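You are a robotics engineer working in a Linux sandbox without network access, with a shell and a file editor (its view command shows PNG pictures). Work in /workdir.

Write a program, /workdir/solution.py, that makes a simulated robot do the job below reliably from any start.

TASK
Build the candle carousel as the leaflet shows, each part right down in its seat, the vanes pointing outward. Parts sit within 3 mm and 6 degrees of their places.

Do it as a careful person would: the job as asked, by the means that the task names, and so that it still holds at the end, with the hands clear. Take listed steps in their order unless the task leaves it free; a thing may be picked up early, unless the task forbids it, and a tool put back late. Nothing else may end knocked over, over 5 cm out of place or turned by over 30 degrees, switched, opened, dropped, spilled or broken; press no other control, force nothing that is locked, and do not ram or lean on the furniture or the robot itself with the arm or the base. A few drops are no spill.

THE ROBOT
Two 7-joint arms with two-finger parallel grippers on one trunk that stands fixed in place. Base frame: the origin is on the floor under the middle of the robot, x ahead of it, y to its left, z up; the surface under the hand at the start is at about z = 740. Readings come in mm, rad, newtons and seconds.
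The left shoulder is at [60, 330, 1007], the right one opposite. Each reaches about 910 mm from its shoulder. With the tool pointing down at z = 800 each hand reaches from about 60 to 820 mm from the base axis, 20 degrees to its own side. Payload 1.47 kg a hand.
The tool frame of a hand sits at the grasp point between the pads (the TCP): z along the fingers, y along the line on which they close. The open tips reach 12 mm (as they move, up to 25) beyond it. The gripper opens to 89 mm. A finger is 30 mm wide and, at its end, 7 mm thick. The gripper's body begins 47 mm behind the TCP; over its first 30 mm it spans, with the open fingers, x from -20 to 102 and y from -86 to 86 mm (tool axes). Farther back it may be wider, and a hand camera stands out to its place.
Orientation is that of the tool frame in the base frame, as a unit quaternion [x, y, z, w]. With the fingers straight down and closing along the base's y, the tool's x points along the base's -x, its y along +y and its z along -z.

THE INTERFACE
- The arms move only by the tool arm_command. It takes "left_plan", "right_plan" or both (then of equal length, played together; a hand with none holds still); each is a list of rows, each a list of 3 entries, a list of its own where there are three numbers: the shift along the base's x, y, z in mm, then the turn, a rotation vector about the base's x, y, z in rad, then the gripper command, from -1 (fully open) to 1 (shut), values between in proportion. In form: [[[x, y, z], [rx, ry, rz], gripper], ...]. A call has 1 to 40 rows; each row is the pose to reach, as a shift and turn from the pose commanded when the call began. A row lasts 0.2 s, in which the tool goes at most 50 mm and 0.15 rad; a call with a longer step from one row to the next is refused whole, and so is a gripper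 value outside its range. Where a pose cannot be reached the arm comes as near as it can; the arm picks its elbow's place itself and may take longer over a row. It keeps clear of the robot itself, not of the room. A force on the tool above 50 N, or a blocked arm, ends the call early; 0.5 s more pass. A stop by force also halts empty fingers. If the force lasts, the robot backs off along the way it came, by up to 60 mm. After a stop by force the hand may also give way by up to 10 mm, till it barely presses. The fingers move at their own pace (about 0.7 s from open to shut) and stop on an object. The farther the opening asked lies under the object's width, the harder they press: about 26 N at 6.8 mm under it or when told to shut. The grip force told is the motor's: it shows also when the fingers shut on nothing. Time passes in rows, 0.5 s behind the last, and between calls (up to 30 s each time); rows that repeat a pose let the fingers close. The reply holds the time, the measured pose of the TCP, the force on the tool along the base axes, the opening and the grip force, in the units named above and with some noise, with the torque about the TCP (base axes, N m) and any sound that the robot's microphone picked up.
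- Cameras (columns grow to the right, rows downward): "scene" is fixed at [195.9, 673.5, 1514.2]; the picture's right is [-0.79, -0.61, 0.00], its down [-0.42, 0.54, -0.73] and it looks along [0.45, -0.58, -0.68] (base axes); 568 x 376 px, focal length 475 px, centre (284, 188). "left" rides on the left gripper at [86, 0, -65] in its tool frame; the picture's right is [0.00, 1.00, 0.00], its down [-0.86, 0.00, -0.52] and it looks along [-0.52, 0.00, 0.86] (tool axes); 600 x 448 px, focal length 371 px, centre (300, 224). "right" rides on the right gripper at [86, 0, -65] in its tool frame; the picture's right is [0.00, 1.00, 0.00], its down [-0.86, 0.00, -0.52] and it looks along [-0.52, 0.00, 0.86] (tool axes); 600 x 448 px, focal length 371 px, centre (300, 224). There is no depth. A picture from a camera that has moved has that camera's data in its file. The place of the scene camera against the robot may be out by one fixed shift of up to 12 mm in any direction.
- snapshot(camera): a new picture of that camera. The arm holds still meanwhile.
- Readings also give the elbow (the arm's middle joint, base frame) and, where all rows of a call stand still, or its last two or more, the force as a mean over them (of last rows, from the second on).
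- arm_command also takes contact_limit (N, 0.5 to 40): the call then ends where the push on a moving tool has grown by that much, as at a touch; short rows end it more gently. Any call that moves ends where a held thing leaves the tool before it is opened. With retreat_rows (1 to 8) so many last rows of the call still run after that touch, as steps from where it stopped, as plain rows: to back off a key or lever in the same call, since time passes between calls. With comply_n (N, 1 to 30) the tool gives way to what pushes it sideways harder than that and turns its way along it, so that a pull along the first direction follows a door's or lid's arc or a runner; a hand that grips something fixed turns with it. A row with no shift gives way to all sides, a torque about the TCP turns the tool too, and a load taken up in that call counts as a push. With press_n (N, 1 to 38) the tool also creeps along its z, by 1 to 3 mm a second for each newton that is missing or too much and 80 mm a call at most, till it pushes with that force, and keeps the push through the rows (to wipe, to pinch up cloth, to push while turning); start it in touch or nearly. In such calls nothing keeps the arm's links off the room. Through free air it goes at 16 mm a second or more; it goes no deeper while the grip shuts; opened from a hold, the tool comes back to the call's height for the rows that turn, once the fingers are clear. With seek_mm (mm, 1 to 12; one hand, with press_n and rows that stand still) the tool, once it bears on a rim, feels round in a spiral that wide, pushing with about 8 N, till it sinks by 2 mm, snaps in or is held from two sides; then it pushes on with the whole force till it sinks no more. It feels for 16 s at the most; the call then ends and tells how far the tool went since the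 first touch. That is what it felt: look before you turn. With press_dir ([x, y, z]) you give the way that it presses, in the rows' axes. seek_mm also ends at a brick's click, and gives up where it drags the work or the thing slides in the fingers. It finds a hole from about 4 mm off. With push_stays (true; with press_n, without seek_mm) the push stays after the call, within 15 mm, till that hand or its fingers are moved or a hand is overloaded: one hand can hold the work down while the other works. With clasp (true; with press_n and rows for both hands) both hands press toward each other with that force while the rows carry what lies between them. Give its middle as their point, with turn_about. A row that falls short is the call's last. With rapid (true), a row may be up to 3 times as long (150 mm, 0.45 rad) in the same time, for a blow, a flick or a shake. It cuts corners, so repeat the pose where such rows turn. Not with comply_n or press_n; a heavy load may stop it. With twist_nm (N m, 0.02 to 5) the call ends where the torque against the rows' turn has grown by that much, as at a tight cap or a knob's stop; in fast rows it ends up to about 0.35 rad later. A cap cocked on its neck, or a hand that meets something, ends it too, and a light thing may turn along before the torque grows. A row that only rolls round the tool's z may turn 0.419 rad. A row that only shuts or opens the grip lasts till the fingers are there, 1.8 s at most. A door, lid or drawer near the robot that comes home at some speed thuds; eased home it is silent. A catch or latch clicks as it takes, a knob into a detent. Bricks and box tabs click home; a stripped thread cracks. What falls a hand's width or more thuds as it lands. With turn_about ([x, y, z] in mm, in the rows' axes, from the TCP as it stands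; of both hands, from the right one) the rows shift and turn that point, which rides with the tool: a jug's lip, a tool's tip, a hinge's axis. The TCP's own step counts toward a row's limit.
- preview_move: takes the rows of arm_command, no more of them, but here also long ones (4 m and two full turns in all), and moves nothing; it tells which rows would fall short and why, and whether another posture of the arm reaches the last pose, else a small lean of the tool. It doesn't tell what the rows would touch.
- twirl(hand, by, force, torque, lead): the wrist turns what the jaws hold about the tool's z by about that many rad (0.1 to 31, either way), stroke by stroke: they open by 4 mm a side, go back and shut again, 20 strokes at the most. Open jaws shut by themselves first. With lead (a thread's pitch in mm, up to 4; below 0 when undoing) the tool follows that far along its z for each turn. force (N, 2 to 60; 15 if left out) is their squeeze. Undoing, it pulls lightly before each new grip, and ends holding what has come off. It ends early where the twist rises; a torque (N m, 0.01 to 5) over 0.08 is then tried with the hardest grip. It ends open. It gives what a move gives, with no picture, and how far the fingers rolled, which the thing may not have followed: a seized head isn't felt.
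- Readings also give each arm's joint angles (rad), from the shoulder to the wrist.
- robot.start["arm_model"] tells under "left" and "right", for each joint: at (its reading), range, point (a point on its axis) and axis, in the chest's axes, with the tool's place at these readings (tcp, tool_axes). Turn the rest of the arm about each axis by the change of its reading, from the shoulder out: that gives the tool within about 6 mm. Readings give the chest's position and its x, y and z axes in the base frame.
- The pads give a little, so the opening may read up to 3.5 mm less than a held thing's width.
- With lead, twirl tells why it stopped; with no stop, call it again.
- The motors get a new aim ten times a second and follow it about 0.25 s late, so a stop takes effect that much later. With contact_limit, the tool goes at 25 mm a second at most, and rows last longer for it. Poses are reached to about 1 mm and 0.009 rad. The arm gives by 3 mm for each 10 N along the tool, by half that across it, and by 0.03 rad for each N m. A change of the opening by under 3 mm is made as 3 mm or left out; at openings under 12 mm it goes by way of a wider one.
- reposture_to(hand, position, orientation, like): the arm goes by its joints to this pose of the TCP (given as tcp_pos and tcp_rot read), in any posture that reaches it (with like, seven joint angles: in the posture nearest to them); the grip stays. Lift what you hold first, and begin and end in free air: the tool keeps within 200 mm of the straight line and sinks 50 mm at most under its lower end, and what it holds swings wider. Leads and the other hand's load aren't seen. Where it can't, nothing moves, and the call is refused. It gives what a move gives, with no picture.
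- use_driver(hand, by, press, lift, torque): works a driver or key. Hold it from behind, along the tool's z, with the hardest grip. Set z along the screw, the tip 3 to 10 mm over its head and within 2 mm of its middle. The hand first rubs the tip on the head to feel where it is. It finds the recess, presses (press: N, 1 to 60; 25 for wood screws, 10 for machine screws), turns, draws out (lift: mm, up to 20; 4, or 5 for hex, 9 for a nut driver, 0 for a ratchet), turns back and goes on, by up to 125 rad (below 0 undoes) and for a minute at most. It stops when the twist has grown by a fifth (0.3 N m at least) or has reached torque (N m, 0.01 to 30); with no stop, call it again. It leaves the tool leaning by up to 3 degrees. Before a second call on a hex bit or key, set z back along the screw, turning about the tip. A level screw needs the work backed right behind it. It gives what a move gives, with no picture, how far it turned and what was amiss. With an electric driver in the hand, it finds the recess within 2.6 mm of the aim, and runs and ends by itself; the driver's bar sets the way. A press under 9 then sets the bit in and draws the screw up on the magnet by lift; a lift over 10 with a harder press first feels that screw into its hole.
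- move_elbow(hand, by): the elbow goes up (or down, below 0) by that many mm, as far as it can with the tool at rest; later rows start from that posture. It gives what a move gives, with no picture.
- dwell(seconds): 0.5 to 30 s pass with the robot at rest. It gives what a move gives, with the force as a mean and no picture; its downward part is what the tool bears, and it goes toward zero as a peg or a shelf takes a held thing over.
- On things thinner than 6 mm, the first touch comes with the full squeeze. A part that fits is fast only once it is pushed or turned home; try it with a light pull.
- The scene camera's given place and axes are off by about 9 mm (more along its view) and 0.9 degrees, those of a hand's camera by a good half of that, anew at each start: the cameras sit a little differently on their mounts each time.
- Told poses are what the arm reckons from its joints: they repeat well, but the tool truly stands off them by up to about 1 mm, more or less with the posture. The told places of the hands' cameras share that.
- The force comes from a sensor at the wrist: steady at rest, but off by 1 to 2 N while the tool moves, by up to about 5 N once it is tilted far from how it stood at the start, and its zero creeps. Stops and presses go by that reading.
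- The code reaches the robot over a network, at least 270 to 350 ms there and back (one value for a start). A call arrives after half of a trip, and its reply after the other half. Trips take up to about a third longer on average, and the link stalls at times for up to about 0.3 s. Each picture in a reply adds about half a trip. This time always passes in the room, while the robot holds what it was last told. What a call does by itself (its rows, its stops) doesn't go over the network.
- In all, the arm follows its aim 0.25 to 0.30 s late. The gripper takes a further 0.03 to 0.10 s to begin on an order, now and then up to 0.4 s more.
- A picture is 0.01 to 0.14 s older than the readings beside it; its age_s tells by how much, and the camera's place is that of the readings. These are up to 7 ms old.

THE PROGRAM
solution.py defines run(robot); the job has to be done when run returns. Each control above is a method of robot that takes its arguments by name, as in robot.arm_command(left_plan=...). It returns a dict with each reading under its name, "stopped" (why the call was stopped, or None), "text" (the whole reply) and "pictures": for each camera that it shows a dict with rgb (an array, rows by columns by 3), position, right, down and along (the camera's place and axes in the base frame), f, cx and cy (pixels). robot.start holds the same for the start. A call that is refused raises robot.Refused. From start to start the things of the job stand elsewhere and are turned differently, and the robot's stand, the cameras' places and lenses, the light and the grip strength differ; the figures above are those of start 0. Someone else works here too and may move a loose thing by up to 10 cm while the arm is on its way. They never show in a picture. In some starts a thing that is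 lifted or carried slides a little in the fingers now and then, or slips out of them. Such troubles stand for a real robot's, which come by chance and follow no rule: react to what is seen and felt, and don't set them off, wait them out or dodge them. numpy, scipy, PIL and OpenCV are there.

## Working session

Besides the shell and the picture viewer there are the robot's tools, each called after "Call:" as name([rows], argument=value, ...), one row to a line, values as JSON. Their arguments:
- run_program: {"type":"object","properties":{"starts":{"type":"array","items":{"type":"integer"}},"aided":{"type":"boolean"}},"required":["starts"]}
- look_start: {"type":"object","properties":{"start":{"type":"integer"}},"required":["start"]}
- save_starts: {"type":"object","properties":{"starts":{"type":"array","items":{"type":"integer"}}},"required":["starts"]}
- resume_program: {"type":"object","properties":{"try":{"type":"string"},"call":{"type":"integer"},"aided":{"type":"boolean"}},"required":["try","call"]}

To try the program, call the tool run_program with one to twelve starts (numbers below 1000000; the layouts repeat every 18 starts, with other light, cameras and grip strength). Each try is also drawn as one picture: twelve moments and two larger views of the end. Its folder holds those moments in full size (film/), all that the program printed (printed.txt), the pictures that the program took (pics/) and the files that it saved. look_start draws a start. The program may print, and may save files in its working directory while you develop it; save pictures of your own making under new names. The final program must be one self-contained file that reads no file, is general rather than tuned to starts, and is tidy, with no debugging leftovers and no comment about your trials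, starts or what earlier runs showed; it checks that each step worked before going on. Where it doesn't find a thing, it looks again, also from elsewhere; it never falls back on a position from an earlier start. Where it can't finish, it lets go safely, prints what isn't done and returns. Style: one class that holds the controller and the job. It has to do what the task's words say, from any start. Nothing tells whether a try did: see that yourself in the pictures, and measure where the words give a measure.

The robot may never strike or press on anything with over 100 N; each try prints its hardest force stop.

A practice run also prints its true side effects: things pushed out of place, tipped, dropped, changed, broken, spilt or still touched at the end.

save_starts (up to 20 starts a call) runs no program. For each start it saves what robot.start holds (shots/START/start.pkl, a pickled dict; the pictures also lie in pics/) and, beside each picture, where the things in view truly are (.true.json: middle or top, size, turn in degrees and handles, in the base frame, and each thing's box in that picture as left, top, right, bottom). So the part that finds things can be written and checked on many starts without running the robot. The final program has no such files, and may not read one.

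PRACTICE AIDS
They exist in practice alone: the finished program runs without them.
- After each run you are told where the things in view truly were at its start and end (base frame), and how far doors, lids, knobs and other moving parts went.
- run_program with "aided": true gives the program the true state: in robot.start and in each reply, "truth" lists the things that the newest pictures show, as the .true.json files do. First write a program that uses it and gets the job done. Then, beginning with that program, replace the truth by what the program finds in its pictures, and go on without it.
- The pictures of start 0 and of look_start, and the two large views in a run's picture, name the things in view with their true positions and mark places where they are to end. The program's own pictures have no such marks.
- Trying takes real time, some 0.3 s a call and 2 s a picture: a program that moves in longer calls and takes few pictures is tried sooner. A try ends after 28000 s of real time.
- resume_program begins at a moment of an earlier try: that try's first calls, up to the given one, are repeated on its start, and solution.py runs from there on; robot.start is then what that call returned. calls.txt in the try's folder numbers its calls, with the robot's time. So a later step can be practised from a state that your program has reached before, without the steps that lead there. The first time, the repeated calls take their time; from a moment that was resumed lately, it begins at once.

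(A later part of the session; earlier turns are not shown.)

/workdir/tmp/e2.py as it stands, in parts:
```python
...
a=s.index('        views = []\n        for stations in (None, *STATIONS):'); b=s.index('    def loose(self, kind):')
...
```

Call:
run_program(starts=[162,163,164,165,166,167,168,169,170,171,172,173])

```text
start 162: the program ran to its end; ended at 1065 s after 512 calls; force stops 0; side effects: none; picture: runs/029_start162/film.png
truly, at the start (base frame, mm): carousel base middle [667.0, -84.0, 760.0], turned 82.0 degrees; carousel turntable middle [580.0, 193.0, 756.0], turned -100.0 degrees; little fir tree middle [383.0, 59.0, 768.0], turned -62.0 degrees; little fir tree middle [728.0, 295.0, 768.0], turned 70.0 degrees; little fir tree middle [743.0, 173.0, 768.0], turned 177.0 degrees; carousel pillar middle [673.0, 185.0, 830.0], turned -90.0 degrees; carousel pillar middle [673.0, 125.0, 830.0], turned -90.0 degrees; cross beam middle [675.0, 443.0, 747.0], turned -141.0 degrees; brass spindle middle [674.0, 243.0, 826.0], turned -90.0 degrees; carousel candle middle [508.0, -475.0, 778.0], turned -90.0 degrees; carousel candle middle [558.0, -475.0, 778.0], turned -90.0 degrees; carousel candle middle [608.0, -475.0, 778.0], turned -90.0 degrees; carousel candle middle [658.0, -475.0, 778.0], turned -90.0 degrees; vane hub middle [807.0, 260.0, 748.0], turned -130.0 degrees; carousel vane middle [431.0, -83.0, 747.0], turned -163.0 degrees; carousel vane middle [490.0, -315.0, 762.0], turned 0.0 degrees
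truly, at the end (base frame, mm): carousel base middle [637.0, -93.0, 760.0], turned 71.0 degrees; carousel turntable middle [637.0, -93.0, 780.0], turned -78.0 degrees; little fir tree middle [666.0, -87.0, 793.0], turned -140.0 degrees; little fir tree middle [627.0, -121.0, 793.0], turned 35.0 degrees; little fir tree middle [617.0, -71.0, 793.0], turned 156.0 degrees; carousel pillar middle [658.0, -30.0, 822.0], turned -111.0 degrees; carousel pillar middle [615.0, -155.0, 822.0], turned -121.0 degrees; cross beam middle [637.0, -93.0, 889.0], turned 71.0 degrees; brass spindle middle [637.0, -92.0, 855.0], turned -125.0 degrees; carousel candle middle [713.0, -55.0, 798.0], turned -94.0 degrees; carousel candle middle [674.0, -169.0, 798.0], turned -80.0 degrees; carousel candle middle [599.0, -17.0, 798.0], turned 55.0 degrees; carousel candle middle [560.0, -130.0, 798.0], turned -49.0 degrees; vane hub middle [638.0, -92.0, 922.0], turned -168.0 degrees; carousel vane middle [682.0, -140.0, 931.0], turned -48.0 degrees; carousel vane middle [702.0, -78.0, 930.0], turned 12.0 degrees
Setback: the hub has been moved
The carousel is built.

start 163: the program ran to its end; ended at 1026 s after 495 calls; force stops 0; side effects: none; picture: runs/029_start163/film.png
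truly, at the start (base frame, mm): carousel base middle [598.0, -71.0, 760.0], turned -90.0 degrees; carousel turntable middle [447.0, 257.0, 756.0], turned 155.0 degrees; little fir tree middle [651.0, 313.0, 768.0], turned -98.0 degrees; little fir tree middle [401.0, 154.0, 768.0], turned -148.0 degrees; little fir tree middle [828.0, 202.0, 768.0], turned -164.0 degrees; carousel pillar middle [673.0, 185.0, 830.0], turned -90.0 degrees; carousel pillar middle [673.0, 125.0, 830.0], turned -90.0 degrees; cross beam middle [593.0, 155.0, 747.0], turned -80.0 degrees; brass spindle middle [674.0, 243.0, 826.0], turned -90.0 degrees; carousel candle middle [508.0, -475.0, 778.0], turned -90.0 degrees; carousel candle middle [558.0, -475.0, 778.0], turned -90.0 degrees; carousel candle middle [608.0, -475.0, 778.0], turned -90.0 degrees; carousel candle middle [658.0, -475.0, 778.0], turned -90.0 degrees; vane hub middle [394.0, -15.0, 748.0], turned 128.0 degrees; carousel vane middle [490.0, -245.0, 762.0], turned 0.0 degrees; carousel vane middle [490.0, -315.0, 762.0], turned 0.0 degrees
truly, at the end (base frame, mm): carousel base middle [599.0, -71.0, 760.0], turned -90.0 degrees; carousel turntable middle [599.0, -71.0, 780.0], turned 121.0 degrees; little fir tree middle [598.0, -41.0, 793.0], turned -96.0 degrees; little fir tree middle [625.0, -85.0, 793.0], turned -42.0 degrees; little fir tree middle [573.0, -86.0, 793.0], turned 105.0 degrees; carousel pillar middle [599.0, -137.0, 822.0], turned -122.0 degrees; carousel pillar middle [598.0, -5.0, 822.0], turned -107.0 degrees; cross beam middle [599.0, -71.0, 889.0], turned -90.0 degrees; brass spindle middle [599.0, -70.0, 855.0], turned -104.0 degrees; carousel candle middle [659.0, -131.0, 798.0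], turned -61.0 degrees; carousel candle middle [658.0, -10.0, 798.0], turned -60.0 degrees; carousel candle middle [539.0, -131.0, 798.0], turned 90.0 degrees; carousel candle middle [538.0, -11.0, 798.0], turned -44.0 degrees; vane hub middle [600.0, -70.0, 922.0], turned 107.0 degrees; carousel vane middle [536.0, -55.0, 931.0], turned 167.0 degrees; carousel vane middle [645.0, -23.0, 931.0], turned 47.0 degrees
Setback: the grip on the vane isn't right
The carousel is built.

start 164: the program ran to its end; ended at 921 s after 469 calls; force stops 0; side effects: none; picture: runs/029_start164/film.png
truly, at the start (base frame, mm): carousel base middle [479.0, 16.0, 760.0], turned -87.0 degrees; carousel turntable middle [384.0, 263.0, 756.0], turned 11.0 degrees; little fir tree middle [473.0, 257.0, 768.0], turned -79.0 degrees; little fir tree middle [487.0, 304.0, 768.0], turned -55.0 degrees; little fir tree middle [571.0, 507.0, 768.0], turned 107.0 degrees; carousel pillar middle [623.0, 285.0, 830.0], turned -90.0 degrees; carousel pillar middle [623.0, 225.0, 830.0], turned -90.0 degrees; cross beam middle [654.0, 82.0, 747.0], turned -105.0 degrees; brass spindle middle [624.0, 343.0, 826.0], turned -90.0 degrees; carousel candle middle [458.0, -375.0, 778.0], turned -90.0 degrees; carousel candle middle [508.0, -375.0, 778.0], turned -90.0 degrees; carousel candle middle [558.0, -375.0, 778.0], turned -90.0 degrees; carousel candle middle [608.0, -375.0, 778.0], turned -90.0 degrees; vane hub middle [698.0, 330.0, 748.0], turned 98.0 degrees; carousel vane middle [440.0, -145.0, 762.0], turned 0.0 degrees; carousel vane middle [440.0, -215.0, 762.0], turned 0.0 degrees
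truly, at the end (base frame, mm): carousel base middle [479.0, 16.0, 760.0], turned -87.0 degrees; carousel turntable middle [478.0, 16.0, 780.0], turned -10.0 degrees; little fir tree middle [501.0, -3.0, 793.0], turned -72.0 degrees; little fir tree middle [484.0, 46.0, 793.0], turned -93.0 degrees; little fir tree middle [450.0, 6.0, 793.0], turned 22.0 degrees; carousel pillar middle [483.0, -49.0, 822.0], turned -133.0 degrees; carousel pillar middle [475.0, 82.0, 822.0], turned -116.0 degrees; cross beam middle [479.0, 16.0, 889.0], turned -87.0 degrees; brass spindle middle [478.0, 16.0, 855.0], turned -131.0 degrees; carousel candle middle [543.0, -40.0, 798.0], turned -71.0 degrees; carousel candle middle [422.0, -47.0, 798.0], turned 87.0 degrees; carousel candle middle [416.0, 73.0, 798.0], turned -26.0 degrees; vane hub middle [478.0, 16.0, 922.0], turned 64.0 degrees; carousel vane middle [543.0, 20.0, 931.0], turned 4.0 degrees; carousel vane middle [413.0, 12.0, 931.0], turned -176.0 degrees; carousel vane middle [514.0, -38.0, 931.0], turned -56.0 degrees
The carousel is built.

start 165: the program ran to its end; ended at 1107 s after 503 calls; force stops 0; side effects: none; picture: runs/029_start165/film.png
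truly, at the start (base frame, mm): carousel base middle [614.0, -33.0, 760.0], turned -82.0 degrees; carousel turntable middle [559.0, 201.0, 756.0], turned 144.0 degrees; little fir tree middle [442.0, 316.0, 768.0], turned 1.0 degrees; little fir tree middle [766.0, 126.0, 768.0], turned 125.0 degrees; little fir tree middle [868.0, 346.0, 768.0], turned 6.0 degrees; carousel pillar middle [723.0, 235.0, 830.0], turned -90.0 degrees; carousel pillar middle [723.0, 175.0, 830.0], turned -90.0 degrees; cross beam middle [577.0, 314.0, 747.0], turned -172.0 degrees; brass spindle middle [724.0, 293.0, 826.0], turned -90.0 degrees; carousel candle middle [558.0, -425.0, 778.0], turned -90.0 degrees; carousel candle middle [608.0, -425.0, 778.0], turned -90.0 degrees; carousel candle middle [658.0, -425.0, 778.0], turned -90.0 degrees; carousel candle middle [708.0, -425.0, 778.0], turned -90.0 degrees; vane hub middle [811.0, 248.0, 748.0], turned -166.0 degrees; carousel vane middle [442.0, -182.0, 747.0], turned -93.0 degrees; carousel vane middle [562.0, -199.0, 747.0], turned -3.0 degrees
truly, at the end (base frame, mm): carousel base middle [614.0, -33.0, 760.0], turned -82.0 degrees; carousel turntable middle [614.0, -33.0, 780.0], turned 122.0 degrees; little fir tree middle [641.0, -47.0, 793.0], turned 19.0 degrees; little fir tree middle [613.0, -3.0, 793.0], turned -9.0 degrees; little fir tree middle [589.0, -49.0, 793.0], turned -126.0 degrees; carousel pillar middle [623.0, -99.0, 822.0], turned -126.0 degrees; carousel pillar middle [605.0, 32.0, 822.0], turned -110.0 degrees; cross beam middle [614.0, -34.0, 889.0], turned 98.0 degrees; brass spindle middle [614.0, -34.0, 855.0], turned -112.0 degrees; carousel candle middle [682.0, -84.0, 798.0], turned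 -113.0 degrees; carousel candle middle [665.0, 35.0, 798.0], turned -36.0 degrees; carousel candle middle [563.0, -101.0, 798.0], turned 83.0 degrees; carousel candle middle [546.0, 18.0, 798.0], turned -52.0 degrees; vane hub middle [614.0, -34.0, 922.0], turned 158.0 degrees; carousel vane middle [605.0, 30.0, 931.0], turned 98.0 degrees; carousel vane middle [623.0, -99.0, 930.0], turned -82.0 degrees
The carousel is built.

start 166: the program ran to its end; ended at 1140 s after 512 calls; force stops 0; side effects: none; picture: runs/029_start166/film.png
truly, at the start (base frame, mm): carousel base middle [566.0, 64.0, 760.0], turned -88.0 degrees; carousel turntable middle [459.0, 294.0, 756.0], turned -114.0 degrees; little fir tree middle [540.0, 509.0, 768.0], turned -61.0 degrees; little fir tree middle [719.0, 223.0, 768.0], turned -38.0 degrees; little fir tree middle [461.0, 554.0, 768.0], turned -87.0 degrees; carousel pillar middle [623.0, 335.0, 830.0], turned -90.0 degrees; carousel pillar middle [623.0, 275.0, 830.0], turned -90.0 degrees; cross beam middle [563.0, 348.0, 747.0], turned -100.0 degrees; brass spindle middle [624.0, 393.0, 826.0], turned -90.0 degrees; carousel candle middle [458.0, -325.0, 778.0], turned -90.0 degrees; carousel candle middle [508.0, -325.0, 778.0], turned -90.0 degrees; carousel candle middle [558.0, -325.0, 778.0], turned -90.0 degrees; carousel candle middle [608.0, -325.0, 778.0], turned -90.0 degrees; vane hub middle [348.0, 358.0, 748.0], turned -8.0 degrees; carousel vane middle [335.0, -126.0, 747.0], turned -81.0 degrees; carousel vane middle [440.0, -165.0, 762.0], turned 0.0 degrees
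truly, at the end (base frame, mm): carousel base middle [566.0, 64.0, 760.0], turned -88.0 degrees; carousel turntable middle [566.0, 63.0, 780.0], turned -131.0 degrees; little fir tree middle [572.0, 93.0, 793.0], turned -70.0 degrees; little fir tree middle [538.0, 54.0, 793.0], turned -64.0 degrees; little fir tree middle [589.0, 43.0, 793.0], turned -113.0 degrees; carousel pillar middle [564.0, 130.0, 822.0], turned -118.0 degrees; carousel pillar middle [569.0, -2.0, 822.0], turned -115.0 degrees; cross beam middle [566.0, 63.0, 889.0], turned -88.0 degrees; brass spindle middle [567.0, 63.0, 855.0], turned -132.0 degrees; carousel candle middle [628.0, 6.0, 798.0], turned -120.0 degrees; carousel candle middle [624.0, 126.0, 798.0], turned -12.0 degrees; carousel candle middle [508.0, 1.0, 798.0], turned -58.0 degrees; carousel candle middle [504.0, 121.0, 798.0], turned -57.0 degrees; vane hub middle [567.0, 62.0, 922.0], turned -43.0 degrees; carousel vane middle [519.0, 107.0, 931.0], turned 137.0 degrees; carousel vane middle [505.0, 43.0, 931.0], turned -163.0 degrees
The carousel is built.

start 167: the program ran to its end; ended at 987 s after 487 calls; force stops 0; side effects: none; picture: runs/029_start167/film.png
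truly, at the start (base frame, mm): carousel base middle [556.0, 6.0, 760.0], turned 95.0 degrees; carousel turntable middle [536.0, 262.0, 756.0], turned -74.0 degrees; little fir tree middle [433.0, 231.0, 768.0], turned 33.0 degrees; little fir tree middle [536.0, 497.0, 768.0], turned 112.0 degrees; little fir tree middle [795.0, 308.0, 768.0], turned -90.0 degrees; carousel pillar middle [723.0, 235.0, 830.0], turned -90.0 degrees; carousel pillar middle [723.0, 175.0, 830.0], turned -90.0 degrees; cross beam middle [652.0, 230.0, 747.0], turned 110.0 degrees; brass spindle middle [724.0, 293.0, 826.0], turned -90.0 degrees; carousel candle middle [558.0, -425.0, 778.0], turned -90.0 degrees; carousel candle middle [608.0, -425.0, 778.0], turned -90.0 degrees; carousel candle middle [658.0, -425.0, 778.0], turned -90.0 degrees; carousel candle middle [708.0, -425.0, 778.0], turned -90.0 degrees; vane hub middle [774.0, 77.0, 748.0], turned -111.0 degrees; carousel vane middle [540.0, -195.0, 762.0], turned 0.0 degrees; carousel vane middle [540.0, -265.0, 762.0], turned 0.0 degrees
truly, at the end (base frame, mm): carousel base middle [556.0, 6.0, 760.0], turned 95.0 degrees; carousel turntable middle [556.0, 5.0, 780.0], turned -100.0 degrees; little fir tree middle [585.0, 0.0, 793.0], turned -4.0 degrees; little fir tree middle [546.0, 34.0, 793.0], turned 105.0 degrees; little fir tree middle [537.0, -18.0, 793.0], turned -144.0 degrees; carousel pillar middle [563.0, -60.0, 822.0], turned -126.0 degrees; carousel pillar middle [550.0, 71.0, 822.0], turned -101.0 degrees; cross beam middle [556.0, 6.0, 889.0], turned 95.0 degrees; brass spindle middle [557.0, 6.0, 855.0], turned -115.0 degrees; carousel candle middle [622.0, -48.0, 798.0], turned -69.0 degrees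; carousel candle middle [502.0, -60.0, 798.0], turned 95.0 degrees; carousel candle middle [491.0, 60.0, 798.0], turned -39.0 degrees; vane hub middle [557.0, 6.0, 922.0], turned -132.0 degrees; carousel vane middle [493.0, 21.0, 931.0], turned 168.0 degrees; carousel vane middle [621.0, -8.0, 931.0], turned -12.0 degrees; carousel vane middle [577.0, -56.0, 931.0], turned -73.0 degrees
The carousel is built.

start 168: the program ran to its end; ended at 1185 s after 543 calls; force stops 0; side effects: none; picture: runs/029_start168/film.png
truly, at the start (base frame, mm): carousel base middle [569.0, 4.0, 760.0], turned -19.0 degrees; carousel turntable middle [594.0, 277.0, 756.0], turned 175.0 degrees; little fir tree middle [588.0, 189.0, 768.0], turned -15.0 degrees; little fir tree middle [566.0, 411.0, 768.0], turned -76.0 degrees; little fir tree middle [507.0, 184.0, 768.0], turned 92.0 degrees; carousel pillar middle [723.0, 235.0, 830.0], turned -90.0 degrees; carousel pillar middle [723.0, 175.0, 830.0], turned -90.0 degrees; cross beam middle [784.0, 72.0, 747.0], turned 99.0 degrees; brass spindle middle [724.0, 293.0, 826.0], turned -90.0 degrees; carousel candle middle [558.0, -425.0, 778.0], turned -90.0 degrees; carousel candle middle [608.0, -425.0, 778.0], turned -90.0 degrees; carousel candle middle [658.0, -425.0, 778.0], turned -90.0 degrees; carousel candle middle [708.0, -425.0, 778.0], turned -90.0 degrees; vane hub middle [481.0, 313.0, 748.0], turned 38.0 degrees; carousel vane middle [540.0, -195.0, 762.0], turned 0.0 degrees; carousel vane middle [540.0, -265.0, 762.0], turned 0.0 degrees
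truly, at the end (base frame, mm): carousel base middle [569.0, 3.0, 760.0], turned -19.0 degrees; carousel turntable middle [569.0, 3.0, 780.0], turned 147.0 degrees; little fir tree middle [552.0, -22.0, 793.0], turned -50.0 degrees; little fir tree middle [555.0, 30.0, 793.0], turned -49.0 degrees; little fir tree middle [599.0, 1.0, 793.0], turned 73.0 degrees; carousel pillar middle [632.0, -18.0, 822.0], turned -110.0 degrees; carousel pillar middle [507.0, 25.0, 822.0], turned -113.0 degrees; cross beam middle [569.0, 3.0, 889.0], turned 161.0 degrees; brass spindle middle [569.0, 4.0, 855.0], turned -110.0 degrees; carousel candle middle [606.0, -73.0, 798.0], turned -154.0 degrees; carousel candle middle [532.0, 80.0, 798.0], turned -17.0 degrees; carousel candle middle [493.0, -34.0, 798.0], turned -124.0 degrees; vane hub middle [569.0, 4.0, 922.0], turned 44.0 degrees; carousel vane middle [554.0, 67.0, 931.0], turned 104.0 degrees; carousel vane middle [616.0, 50.0, 930.0], turned 44.0 degrees; carousel vane middle [523.0, -42.0, 931.0], turned -136.0 degrees
Setback: the hub has been moved
Setback: the grip on the vane isn't right
Setback: the vane slipped out of the fingers
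The carousel is built.

start 169: the program ran to its end; ended at 916 s after 461 calls; force stops 0; side effects: none; picture: runs/029_start169/film.png
truly, at the start (base frame, mm): carousel base middle [632.0, 35.0, 760.0], turned -158.0 degrees; carousel turntable middle [816.0, 420.0, 756.0], turned -19.0 degrees; little fir tree middle [546.0, 508.0, 768.0], turned -57.0 degrees; little fir tree middle [725.0, 228.0, 768.0], turned -106.0 degrees; little fir tree middle [579.0, 356.0, 768.0], turned -18.0 degrees; carousel pillar middle [673.0, 285.0, 830.0], turned -90.0 degrees; carousel pillar middle [673.0, 225.0, 830.0], turned -90.0 degrees; cross beam middle [549.0, 271.0, 747.0], turned -13.0 degrees; brass spindle middle [674.0, 343.0, 826.0], turned -90.0 degrees; carousel candle middle [508.0, -375.0, 778.0], turned -90.0 degrees; carousel candle middle [558.0, -375.0, 778.0], turned -90.0 degrees; carousel candle middle [608.0, -375.0, 778.0], turned -90.0 degrees; carousel candle middle [658.0, -375.0, 778.0], turned -90.0 degrees; vane hub middle [394.0, 194.0, 748.0], turned 98.0 degrees; carousel vane middle [490.0, -145.0, 762.0], turned 0.0 degrees; carousel vane middle [490.0, -215.0, 762.0], turned 0.0 degrees
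truly, at the end (base frame, mm): carousel base middle [632.0, 35.0, 760.0], turned -158.0 degrees; carousel turntable middle [632.0, 34.0, 780.0], turned -53.0 degrees; little fir tree middle [656.0, 53.0, 793.0], turned -63.0 degrees; little fir tree middle [605.0, 46.0, 793.0], turned -12.0 degrees; little fir tree middle [636.0, 5.0, 793.0], turned -12.0 degrees; carousel pillar middle [571.0, 10.0, 822.0], turned -113.0 degrees; carousel pillar middle [694.0, 59.0, 822.0], turned -113.0 degrees; cross beam middle [632.0, 35.0, 889.0], turned 22.0 degrees; brass spindle middle [632.0, 34.0, 855.0], turned -113.0 degrees; carousel candle middle [710.0, 1.0, 798.0], turned -174.0 degrees; carousel candle middle [666.0, 113.0, 798.0], turned 22.0 degrees; carousel candle middle [599.0, -44.0, 798.0], turned -100.0 degrees; carousel candle middle [554.0, 68.0, 798.0], turned 5.0 degrees; vane hub middle [633.0, 34.0, 922.0], turned 96.0 degrees; carousel vane middle [685.0, 73.0, 931.0], turned 36.0 degrees; carousel vane middle [580.0, -5.0, 931.0], turned -144.0 degrees
The carousel is built.

start 170: the program ran to its end; ended at 986 s after 487 calls; force stops 0; side effects: none; picture: runs/029_start170/film.png
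truly, at the start (base frame, mm): carousel base middle [552.0, 100.0, 760.0], turned 93.0 degrees; carousel turntable middle [479.0, 361.0, 756.0], turned -6.0 degrees; little fir tree middle [533.0, 551.0, 768.0], turned 41.0 degrees; little fir tree middle [739.0, 234.0, 768.0], turned 68.0 degrees; little fir tree middle [742.0, 344.0, 768.0], turned 118.0 degrees; carousel pillar middle [673.0, 335.0, 830.0], turned -90.0 degrees; carousel pillar middle [673.0, 275.0, 830.0], turned -90.0 degrees; cross beam middle [557.0, 363.0, 747.0], turned -88.0 degrees; brass spindle middle [674.0, 393.0, 826.0], turned -90.0 degrees; carousel candle middle [508.0, -325.0, 778.0], turned -90.0 degrees; carousel candle middle [558.0, -325.0, 778.0], turned -90.0 degrees; carousel candle middle [608.0, -325.0, 778.0], turned -90.0 degrees; carousel candle middle [658.0, -325.0, 778.0], turned -90.0 degrees; vane hub middle [461.0, 262.0, 748.0], turned -99.0 degrees; carousel vane middle [490.0, -95.0, 762.0], turned 0.0 degrees; carousel vane middle [490.0, -165.0, 762.0], turned 0.0 degrees
truly, at the end (base frame, mm): carousel base middle [552.0, 100.0, 760.0], turned 93.0 degrees; carousel turntable middle [552.0, 100.0, 780.0], turned -40.0 degrees; little fir tree middle [571.0, 123.0, 793.0], turned -13.0 degrees; little fir tree middle [522.0, 105.0, 793.0], turned 46.0 degrees; carousel pillar middle [548.0, 166.0, 822.0], turned -118.0 degrees; carousel pillar middle [556.0, 34.0, 822.0], turned -123.0 degrees; cross beam middle [552.0, 99.0, 889.0], turned -87.0 degrees; brass spindle middle [551.0, 99.0, 855.0], turned -118.0 degrees; carousel candle middle [615.0, 43.0, 798.0], turned -116.0 degrees; carousel candle middle [495.0, 36.0, 798.0], turned -56.0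 degrees; carousel candle middle [488.0, 156.0, 798.0], turned -55.0 degrees; vane hub middle [551.0, 99.0, 922.0], turned -117.0 degrees; carousel vane middle [581.0, 158.0, 931.0], turned 63.0 degrees; carousel vane middle [617.0, 103.0, 931.0], turned 3.0 degrees; carousel vane middle [486.0, 96.0, 931.0], turned -177.0 degrees; carousel vane middle [522.0, 41.0, 931.0], turned -117.0 degrees
The carousel is built.

start 171: the program ran to its end; ended at 960 s after 484 calls; force stops 0; side effects: none; picture: runs/029_start171/film.png
truly, at the start (base frame, mm): carousel base middle [450.0, -7.0, 760.0], turned 83.0 degrees; carousel turntable middle [655.0, 125.0, 756.0], turned 5.0 degrees; little fir tree middle [480.0, 234.0, 768.0], turned -15.0 degrees; little fir tree middle [479.0, 189.0, 768.0], turned -31.0 degrees; little fir tree middle [374.0, 281.0, 768.0], turned -28.0 degrees; carousel pillar middle [573.0, 235.0, 830.0], turned -90.0 degrees; carousel pillar middle [573.0, 175.0, 830.0], turned -90.0 degrees; cross beam middle [593.0, 454.0, 747.0], turned -28.0 degrees; brass spindle middle [574.0, 293.0, 826.0], turned -90.0 degrees; carousel candle middle [408.0, -425.0, 778.0], turned -90.0 degrees; carousel candle middle [458.0, -425.0, 778.0], turned -90.0 degrees; carousel candle middle [508.0, -425.0, 778.0], turned -90.0 degrees; carousel candle middle [558.0, -425.0, 778.0], turned -90.0 degrees; vane hub middle [335.0, 360.0, 748.0], turned -173.0 degrees; carousel vane middle [390.0, -195.0, 762.0], turned 0.0 degrees; carousel vane middle [390.0, -265.0, 762.0], turned 0.0 degrees
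truly, at the end (base frame, mm): carousel base middle [450.0, -7.0, 760.0], turned 83.0 degrees; carousel turntable middle [450.0, -7.0, 780.0], turned -22.0 degrees; little fir tree middle [421.0, -11.0, 793.0], turned -81.0 degrees; little fir tree middle [461.0, 21.0, 793.0], turned -66.0 degrees; little fir tree middle [469.0, -31.0, 793.0], turned -18.0 degrees; carousel pillar middle [442.0, -73.0, 822.0], turned -126.0 degrees; carousel pillar middle [459.0, 58.0, 822.0], turned -111.0 degrees; cross beam middle [450.0, -7.0, 889.0], turned -98.0 degrees; brass spindle middle [450.0, -6.0, 855.0], turned -126.0 degrees; carousel candle middle [517.0, 45.0, 798.0], turned -68.0 degrees; carousel candle middle [502.0, -75.0, 798.0], turned -67.0 degrees; carousel candle middle [398.0, 60.0, 798.0], turned 67.0 degrees; carousel candle middle [383.0, -59.0, 798.0], turned -37.0 degrees; vane hub middle [451.0, -6.0, 922.0], turned 158.0 degrees; carousel vane middle [390.0, 19.0, 931.0], turned 158.0 degrees; carousel vane middle [503.0, 34.0, 930.0], turned 38.0 degrees
Setback: the hub has been moved
The carousel is built.

start 172: the program ran to its end; ended at 1190 s after 522 calls; force stops 0; side effects: none; picture: runs/029_start172/film.png
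truly, at the start (base frame, mm): carousel base middle [655.0, -35.0, 760.0], turned -87.0 degrees; carousel turntable middle [450.0, -38.0, 756.0], turned 90.0 degrees; little fir tree middle [433.0, 117.0, 768.0], turned -39.0 degrees; little fir tree middle [522.0, 232.0, 768.0], turned 22.0 degrees; little fir tree middle [853.0, 271.0, 768.0], turned -157.0 degrees; carousel pillar middle [723.0, 185.0, 830.0], turned -90.0 degrees; carousel pillar middle [723.0, 125.0, 830.0], turned -90.0 degrees; cross beam middle [626.0, 195.0, 747.0], turned -87.0 degrees; brass spindle middle [724.0, 243.0, 826.0], turned -90.0 degrees; carousel candle middle [558.0, -475.0, 778.0], turned -90.0 degrees; carousel candle middle [608.0, -475.0, 778.0], turned -90.0 degrees; carousel candle middle [658.0, -475.0, 778.0], turned -90.0 degrees; carousel candle middle [708.0, -475.0, 778.0], turned -90.0 degrees; vane hub middle [754.0, 429.0, 748.0], turned 175.0 degrees; carousel vane middle [559.0, -226.0, 747.0], turned 66.0 degrees; carousel vane middle [435.0, -335.0, 747.0], turned 79.0 degrees
truly, at the end (base frame, mm): carousel base middle [626.0, -58.0, 760.0], turned -91.0 degrees; carousel turntable middle [626.0, -57.0, 780.0], turned 88.0 degrees; little fir tree middle [641.0, -84.0, 793.0], turned -102.0 degrees; little fir tree middle [642.0, -32.0, 793.0], turned 23.0 degrees; little fir tree middle [597.0, -57.0, 793.0], turned -144.0 degrees; carousel pillar middle [625.0, -124.0, 822.0], turned -123.0 degrees; carousel pillar middle [628.0, 8.0, 822.0], turned -103.0 degrees; cross beam middle [627.0, -57.0, 889.0], turned -91.0 degrees; brass spindle middle [627.0, -57.0, 855.0], turned -107.0 degrees; carousel candle middle [685.0, -119.0, 798.0],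 turned -121.0 degrees; carousel candle middle [688.0, 1.0, 798.0], turned 12.0 degrees; carousel candle middle [568.0, 4.0, 798.0], turned -47.0 degrees; carousel candle middle [565.0, -116.0, 798.0], turned -63.0 degrees; vane hub middle [627.0, -56.0, 922.0], turned 135.0 degrees; carousel vane middle [673.0, -103.0, 931.0], turned -45.0 degrees; carousel vane middle [610.0, -120.0, 931.0], turned -105.0 degrees
Setback: the turntable has been moved
The carousel is built.

start 173: the program ran to its end; ended at 954 s after 488 calls; force stops 0; side effects: none; picture: runs/029_start173/film.png
truly, at the start (base frame, mm): carousel base middle [507.0, 27.0, 760.0], turned 176.0 degrees; carousel turntable middle [452.0, 249.0, 756.0], turned -87.0 degrees; little fir tree middle [340.0, 234.0, 768.0], turned 144.0 degrees; little fir tree middle [455.0, 521.0, 768.0], turned 0.0 degrees; little fir tree middle [674.0, 132.0, 768.0], turned -172.0 degrees; carousel pillar middle [623.0, 285.0, 830.0], turned -90.0 degrees; carousel pillar middle [623.0, 225.0, 830.0], turned -90.0 degrees; cross beam middle [533.0, 268.0, 747.0], turned -93.0 degrees; brass spindle middle [624.0, 343.0, 826.0], turned -90.0 degrees; carousel candle middle [458.0, -375.0, 778.0], turned -90.0 degrees; carousel candle middle [508.0, -375.0, 778.0], turned -90.0 degrees; carousel candle middle [558.0, -375.0, 778.0], turned -90.0 degrees; carousel candle middle [608.0, -375.0, 778.0], turned -90.0 degrees; vane hub middle [388.0, 392.0, 748.0], turned -72.0 degrees; carousel vane middle [440.0, -145.0, 762.0], turned 0.0 degrees; carousel vane middle [440.0, -215.0, 762.0], turned 0.0 degrees
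truly, at the end (base frame, mm): carousel base middle [507.0, 27.0, 760.0], turned 176.0 degrees; carousel turntable middle [508.0, 28.0, 780.0], turned -109.0 degrees; little fir tree middle [536.0, 18.0, 793.0], turned -159.0 degrees; little fir tree middle [502.0, 57.0, 793.0], turned -77.0 degrees; little fir tree middle [485.0, 8.0, 793.0], turned 138.0 degrees; carousel pillar middle [441.0, 32.0, 822.0], turned -125.0 degrees; carousel pillar middle [573.0, 23.0, 822.0], turned -111.0 degrees; cross beam middle [508.0, 27.0, 889.0], turned -4.0 degrees; brass spindle middle [508.0, 28.0, 855.0], turned -124.0 degrees; carousel candle middle [563.0, -37.0, 798.0], turned -153.0 degrees; carousel candle middle [451.0, 92.0, 798.0], turned -4.0 degrees; carousel candle middle [443.0, -28.0, 798.0], turned -154.0 degrees; vane hub middle [508.0, 27.0, 922.0], turned -123.0 degrees; carousel vane middle [574.0, 24.0, 930.0], turned -3.0 degrees; carousel vane middle [443.0, 30.0, 931.0], turned 177.0 degrees; carousel vane middle [473.0, -28.0, 931.0], turned -123.0 degrees
Setback: the turntable has been moved
The carousel is built.
```

```bash
cd /workdir; cmp solution.py tmp/final_029.py && echo same; cat tmp/ends.py; python tmp/ends.py 029
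```

```text
same
"""python tmp/ends.py 021 : last inspection picture of each try"""
import sys,glob,numpy as np
from PIL import Image,ImageDraw
ims=[]
for d in sorted(glob.glob('/workdir/runs/%s_*'%sys.argv[1])):
    P=sorted(glob.glob(d+'/pics/*.png'))
    im=Image.open(P[int(sys.argv[2]) if len(sys.argv)>2 else -1]).convert('RGB').crop((120,60,480,400))
    ImageDraw.Draw(im).text((3,3),d[-3:],fill=(255,255,0)); ims.append(np.array(im))
while len(ims)%4: ims.append(ims[0]*0)
Image.fromarray(np.vstack([np.hstack(ims[i:i+4]) for i in range(0,len(ims),4)])).save('/workdir/tmp/a.png')
```

View /workdir/tmp/a.png

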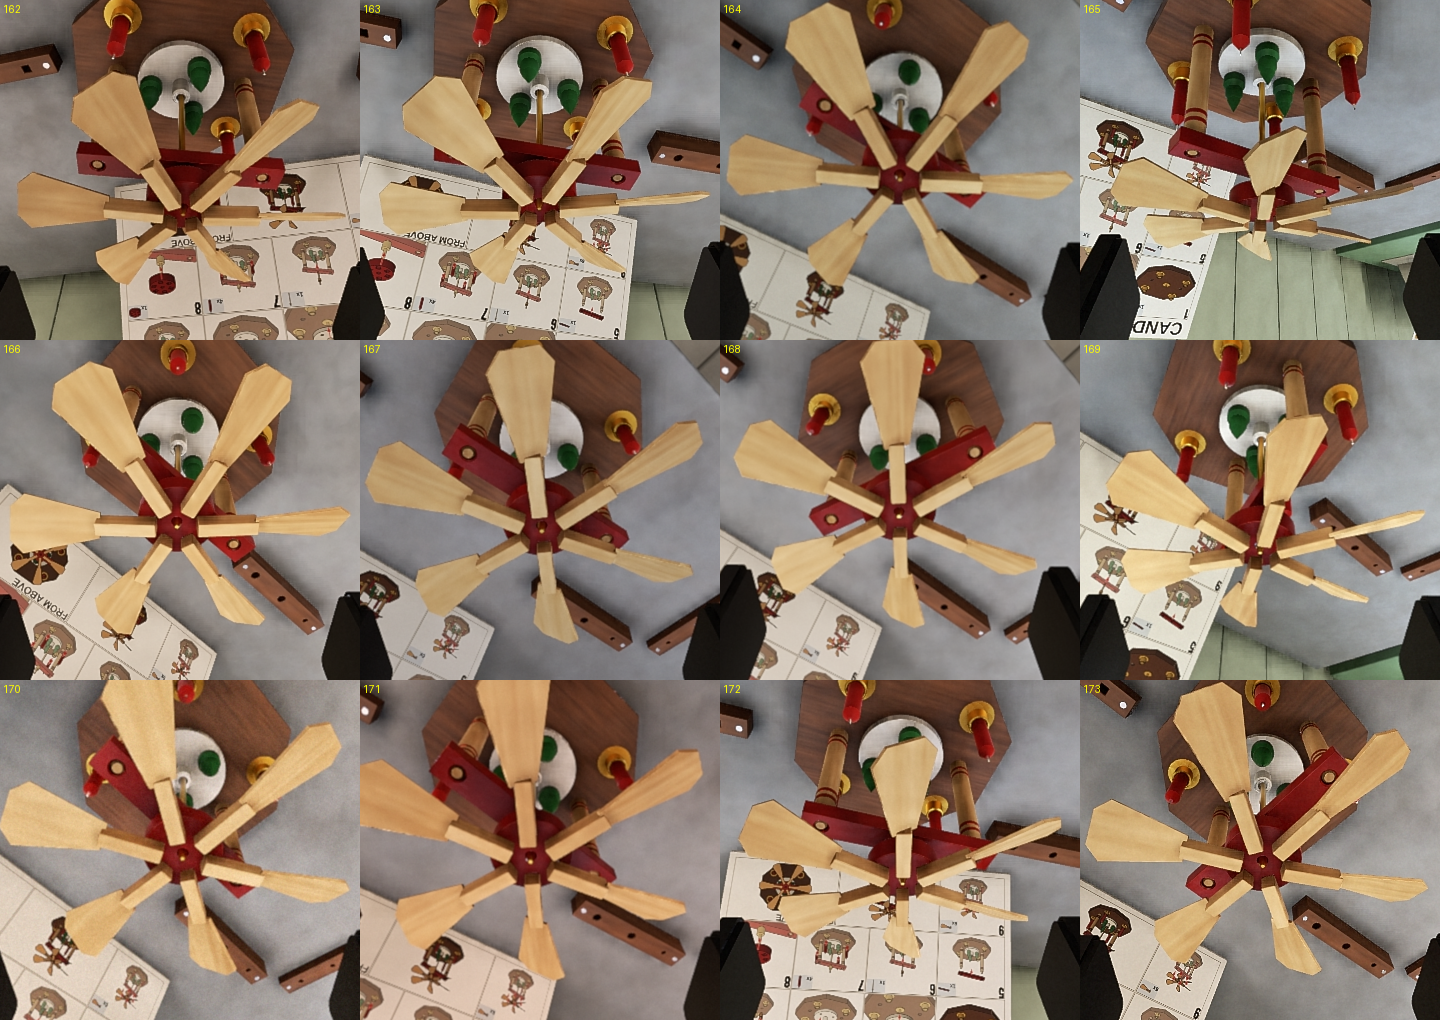

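```bash
cd /workdir; python - <<'EOF'
import glob,numpy as np
from PIL import Image,ImageDraw
rows=[]
for s in (164,167,168,170,173):
    P=sorted(glob.glob(f'runs/029_start{s}/pics/*.png')); ims=[]
    for k in (-6,-5,-4,-3,-2):
        im=Image.open(P[k]).convert('RGB').crop((140,10,460,330))
        ImageDraw.Draw(im).text((3,3),f'{s} {k}',fill=(255,255,0)); ims.append(np.array(im))
    rows.append(np.hstack(ims))
Image.fromarray(np.vstack(rows)).save('tmp/a.png')
EOF
```

```text
(no output)
```

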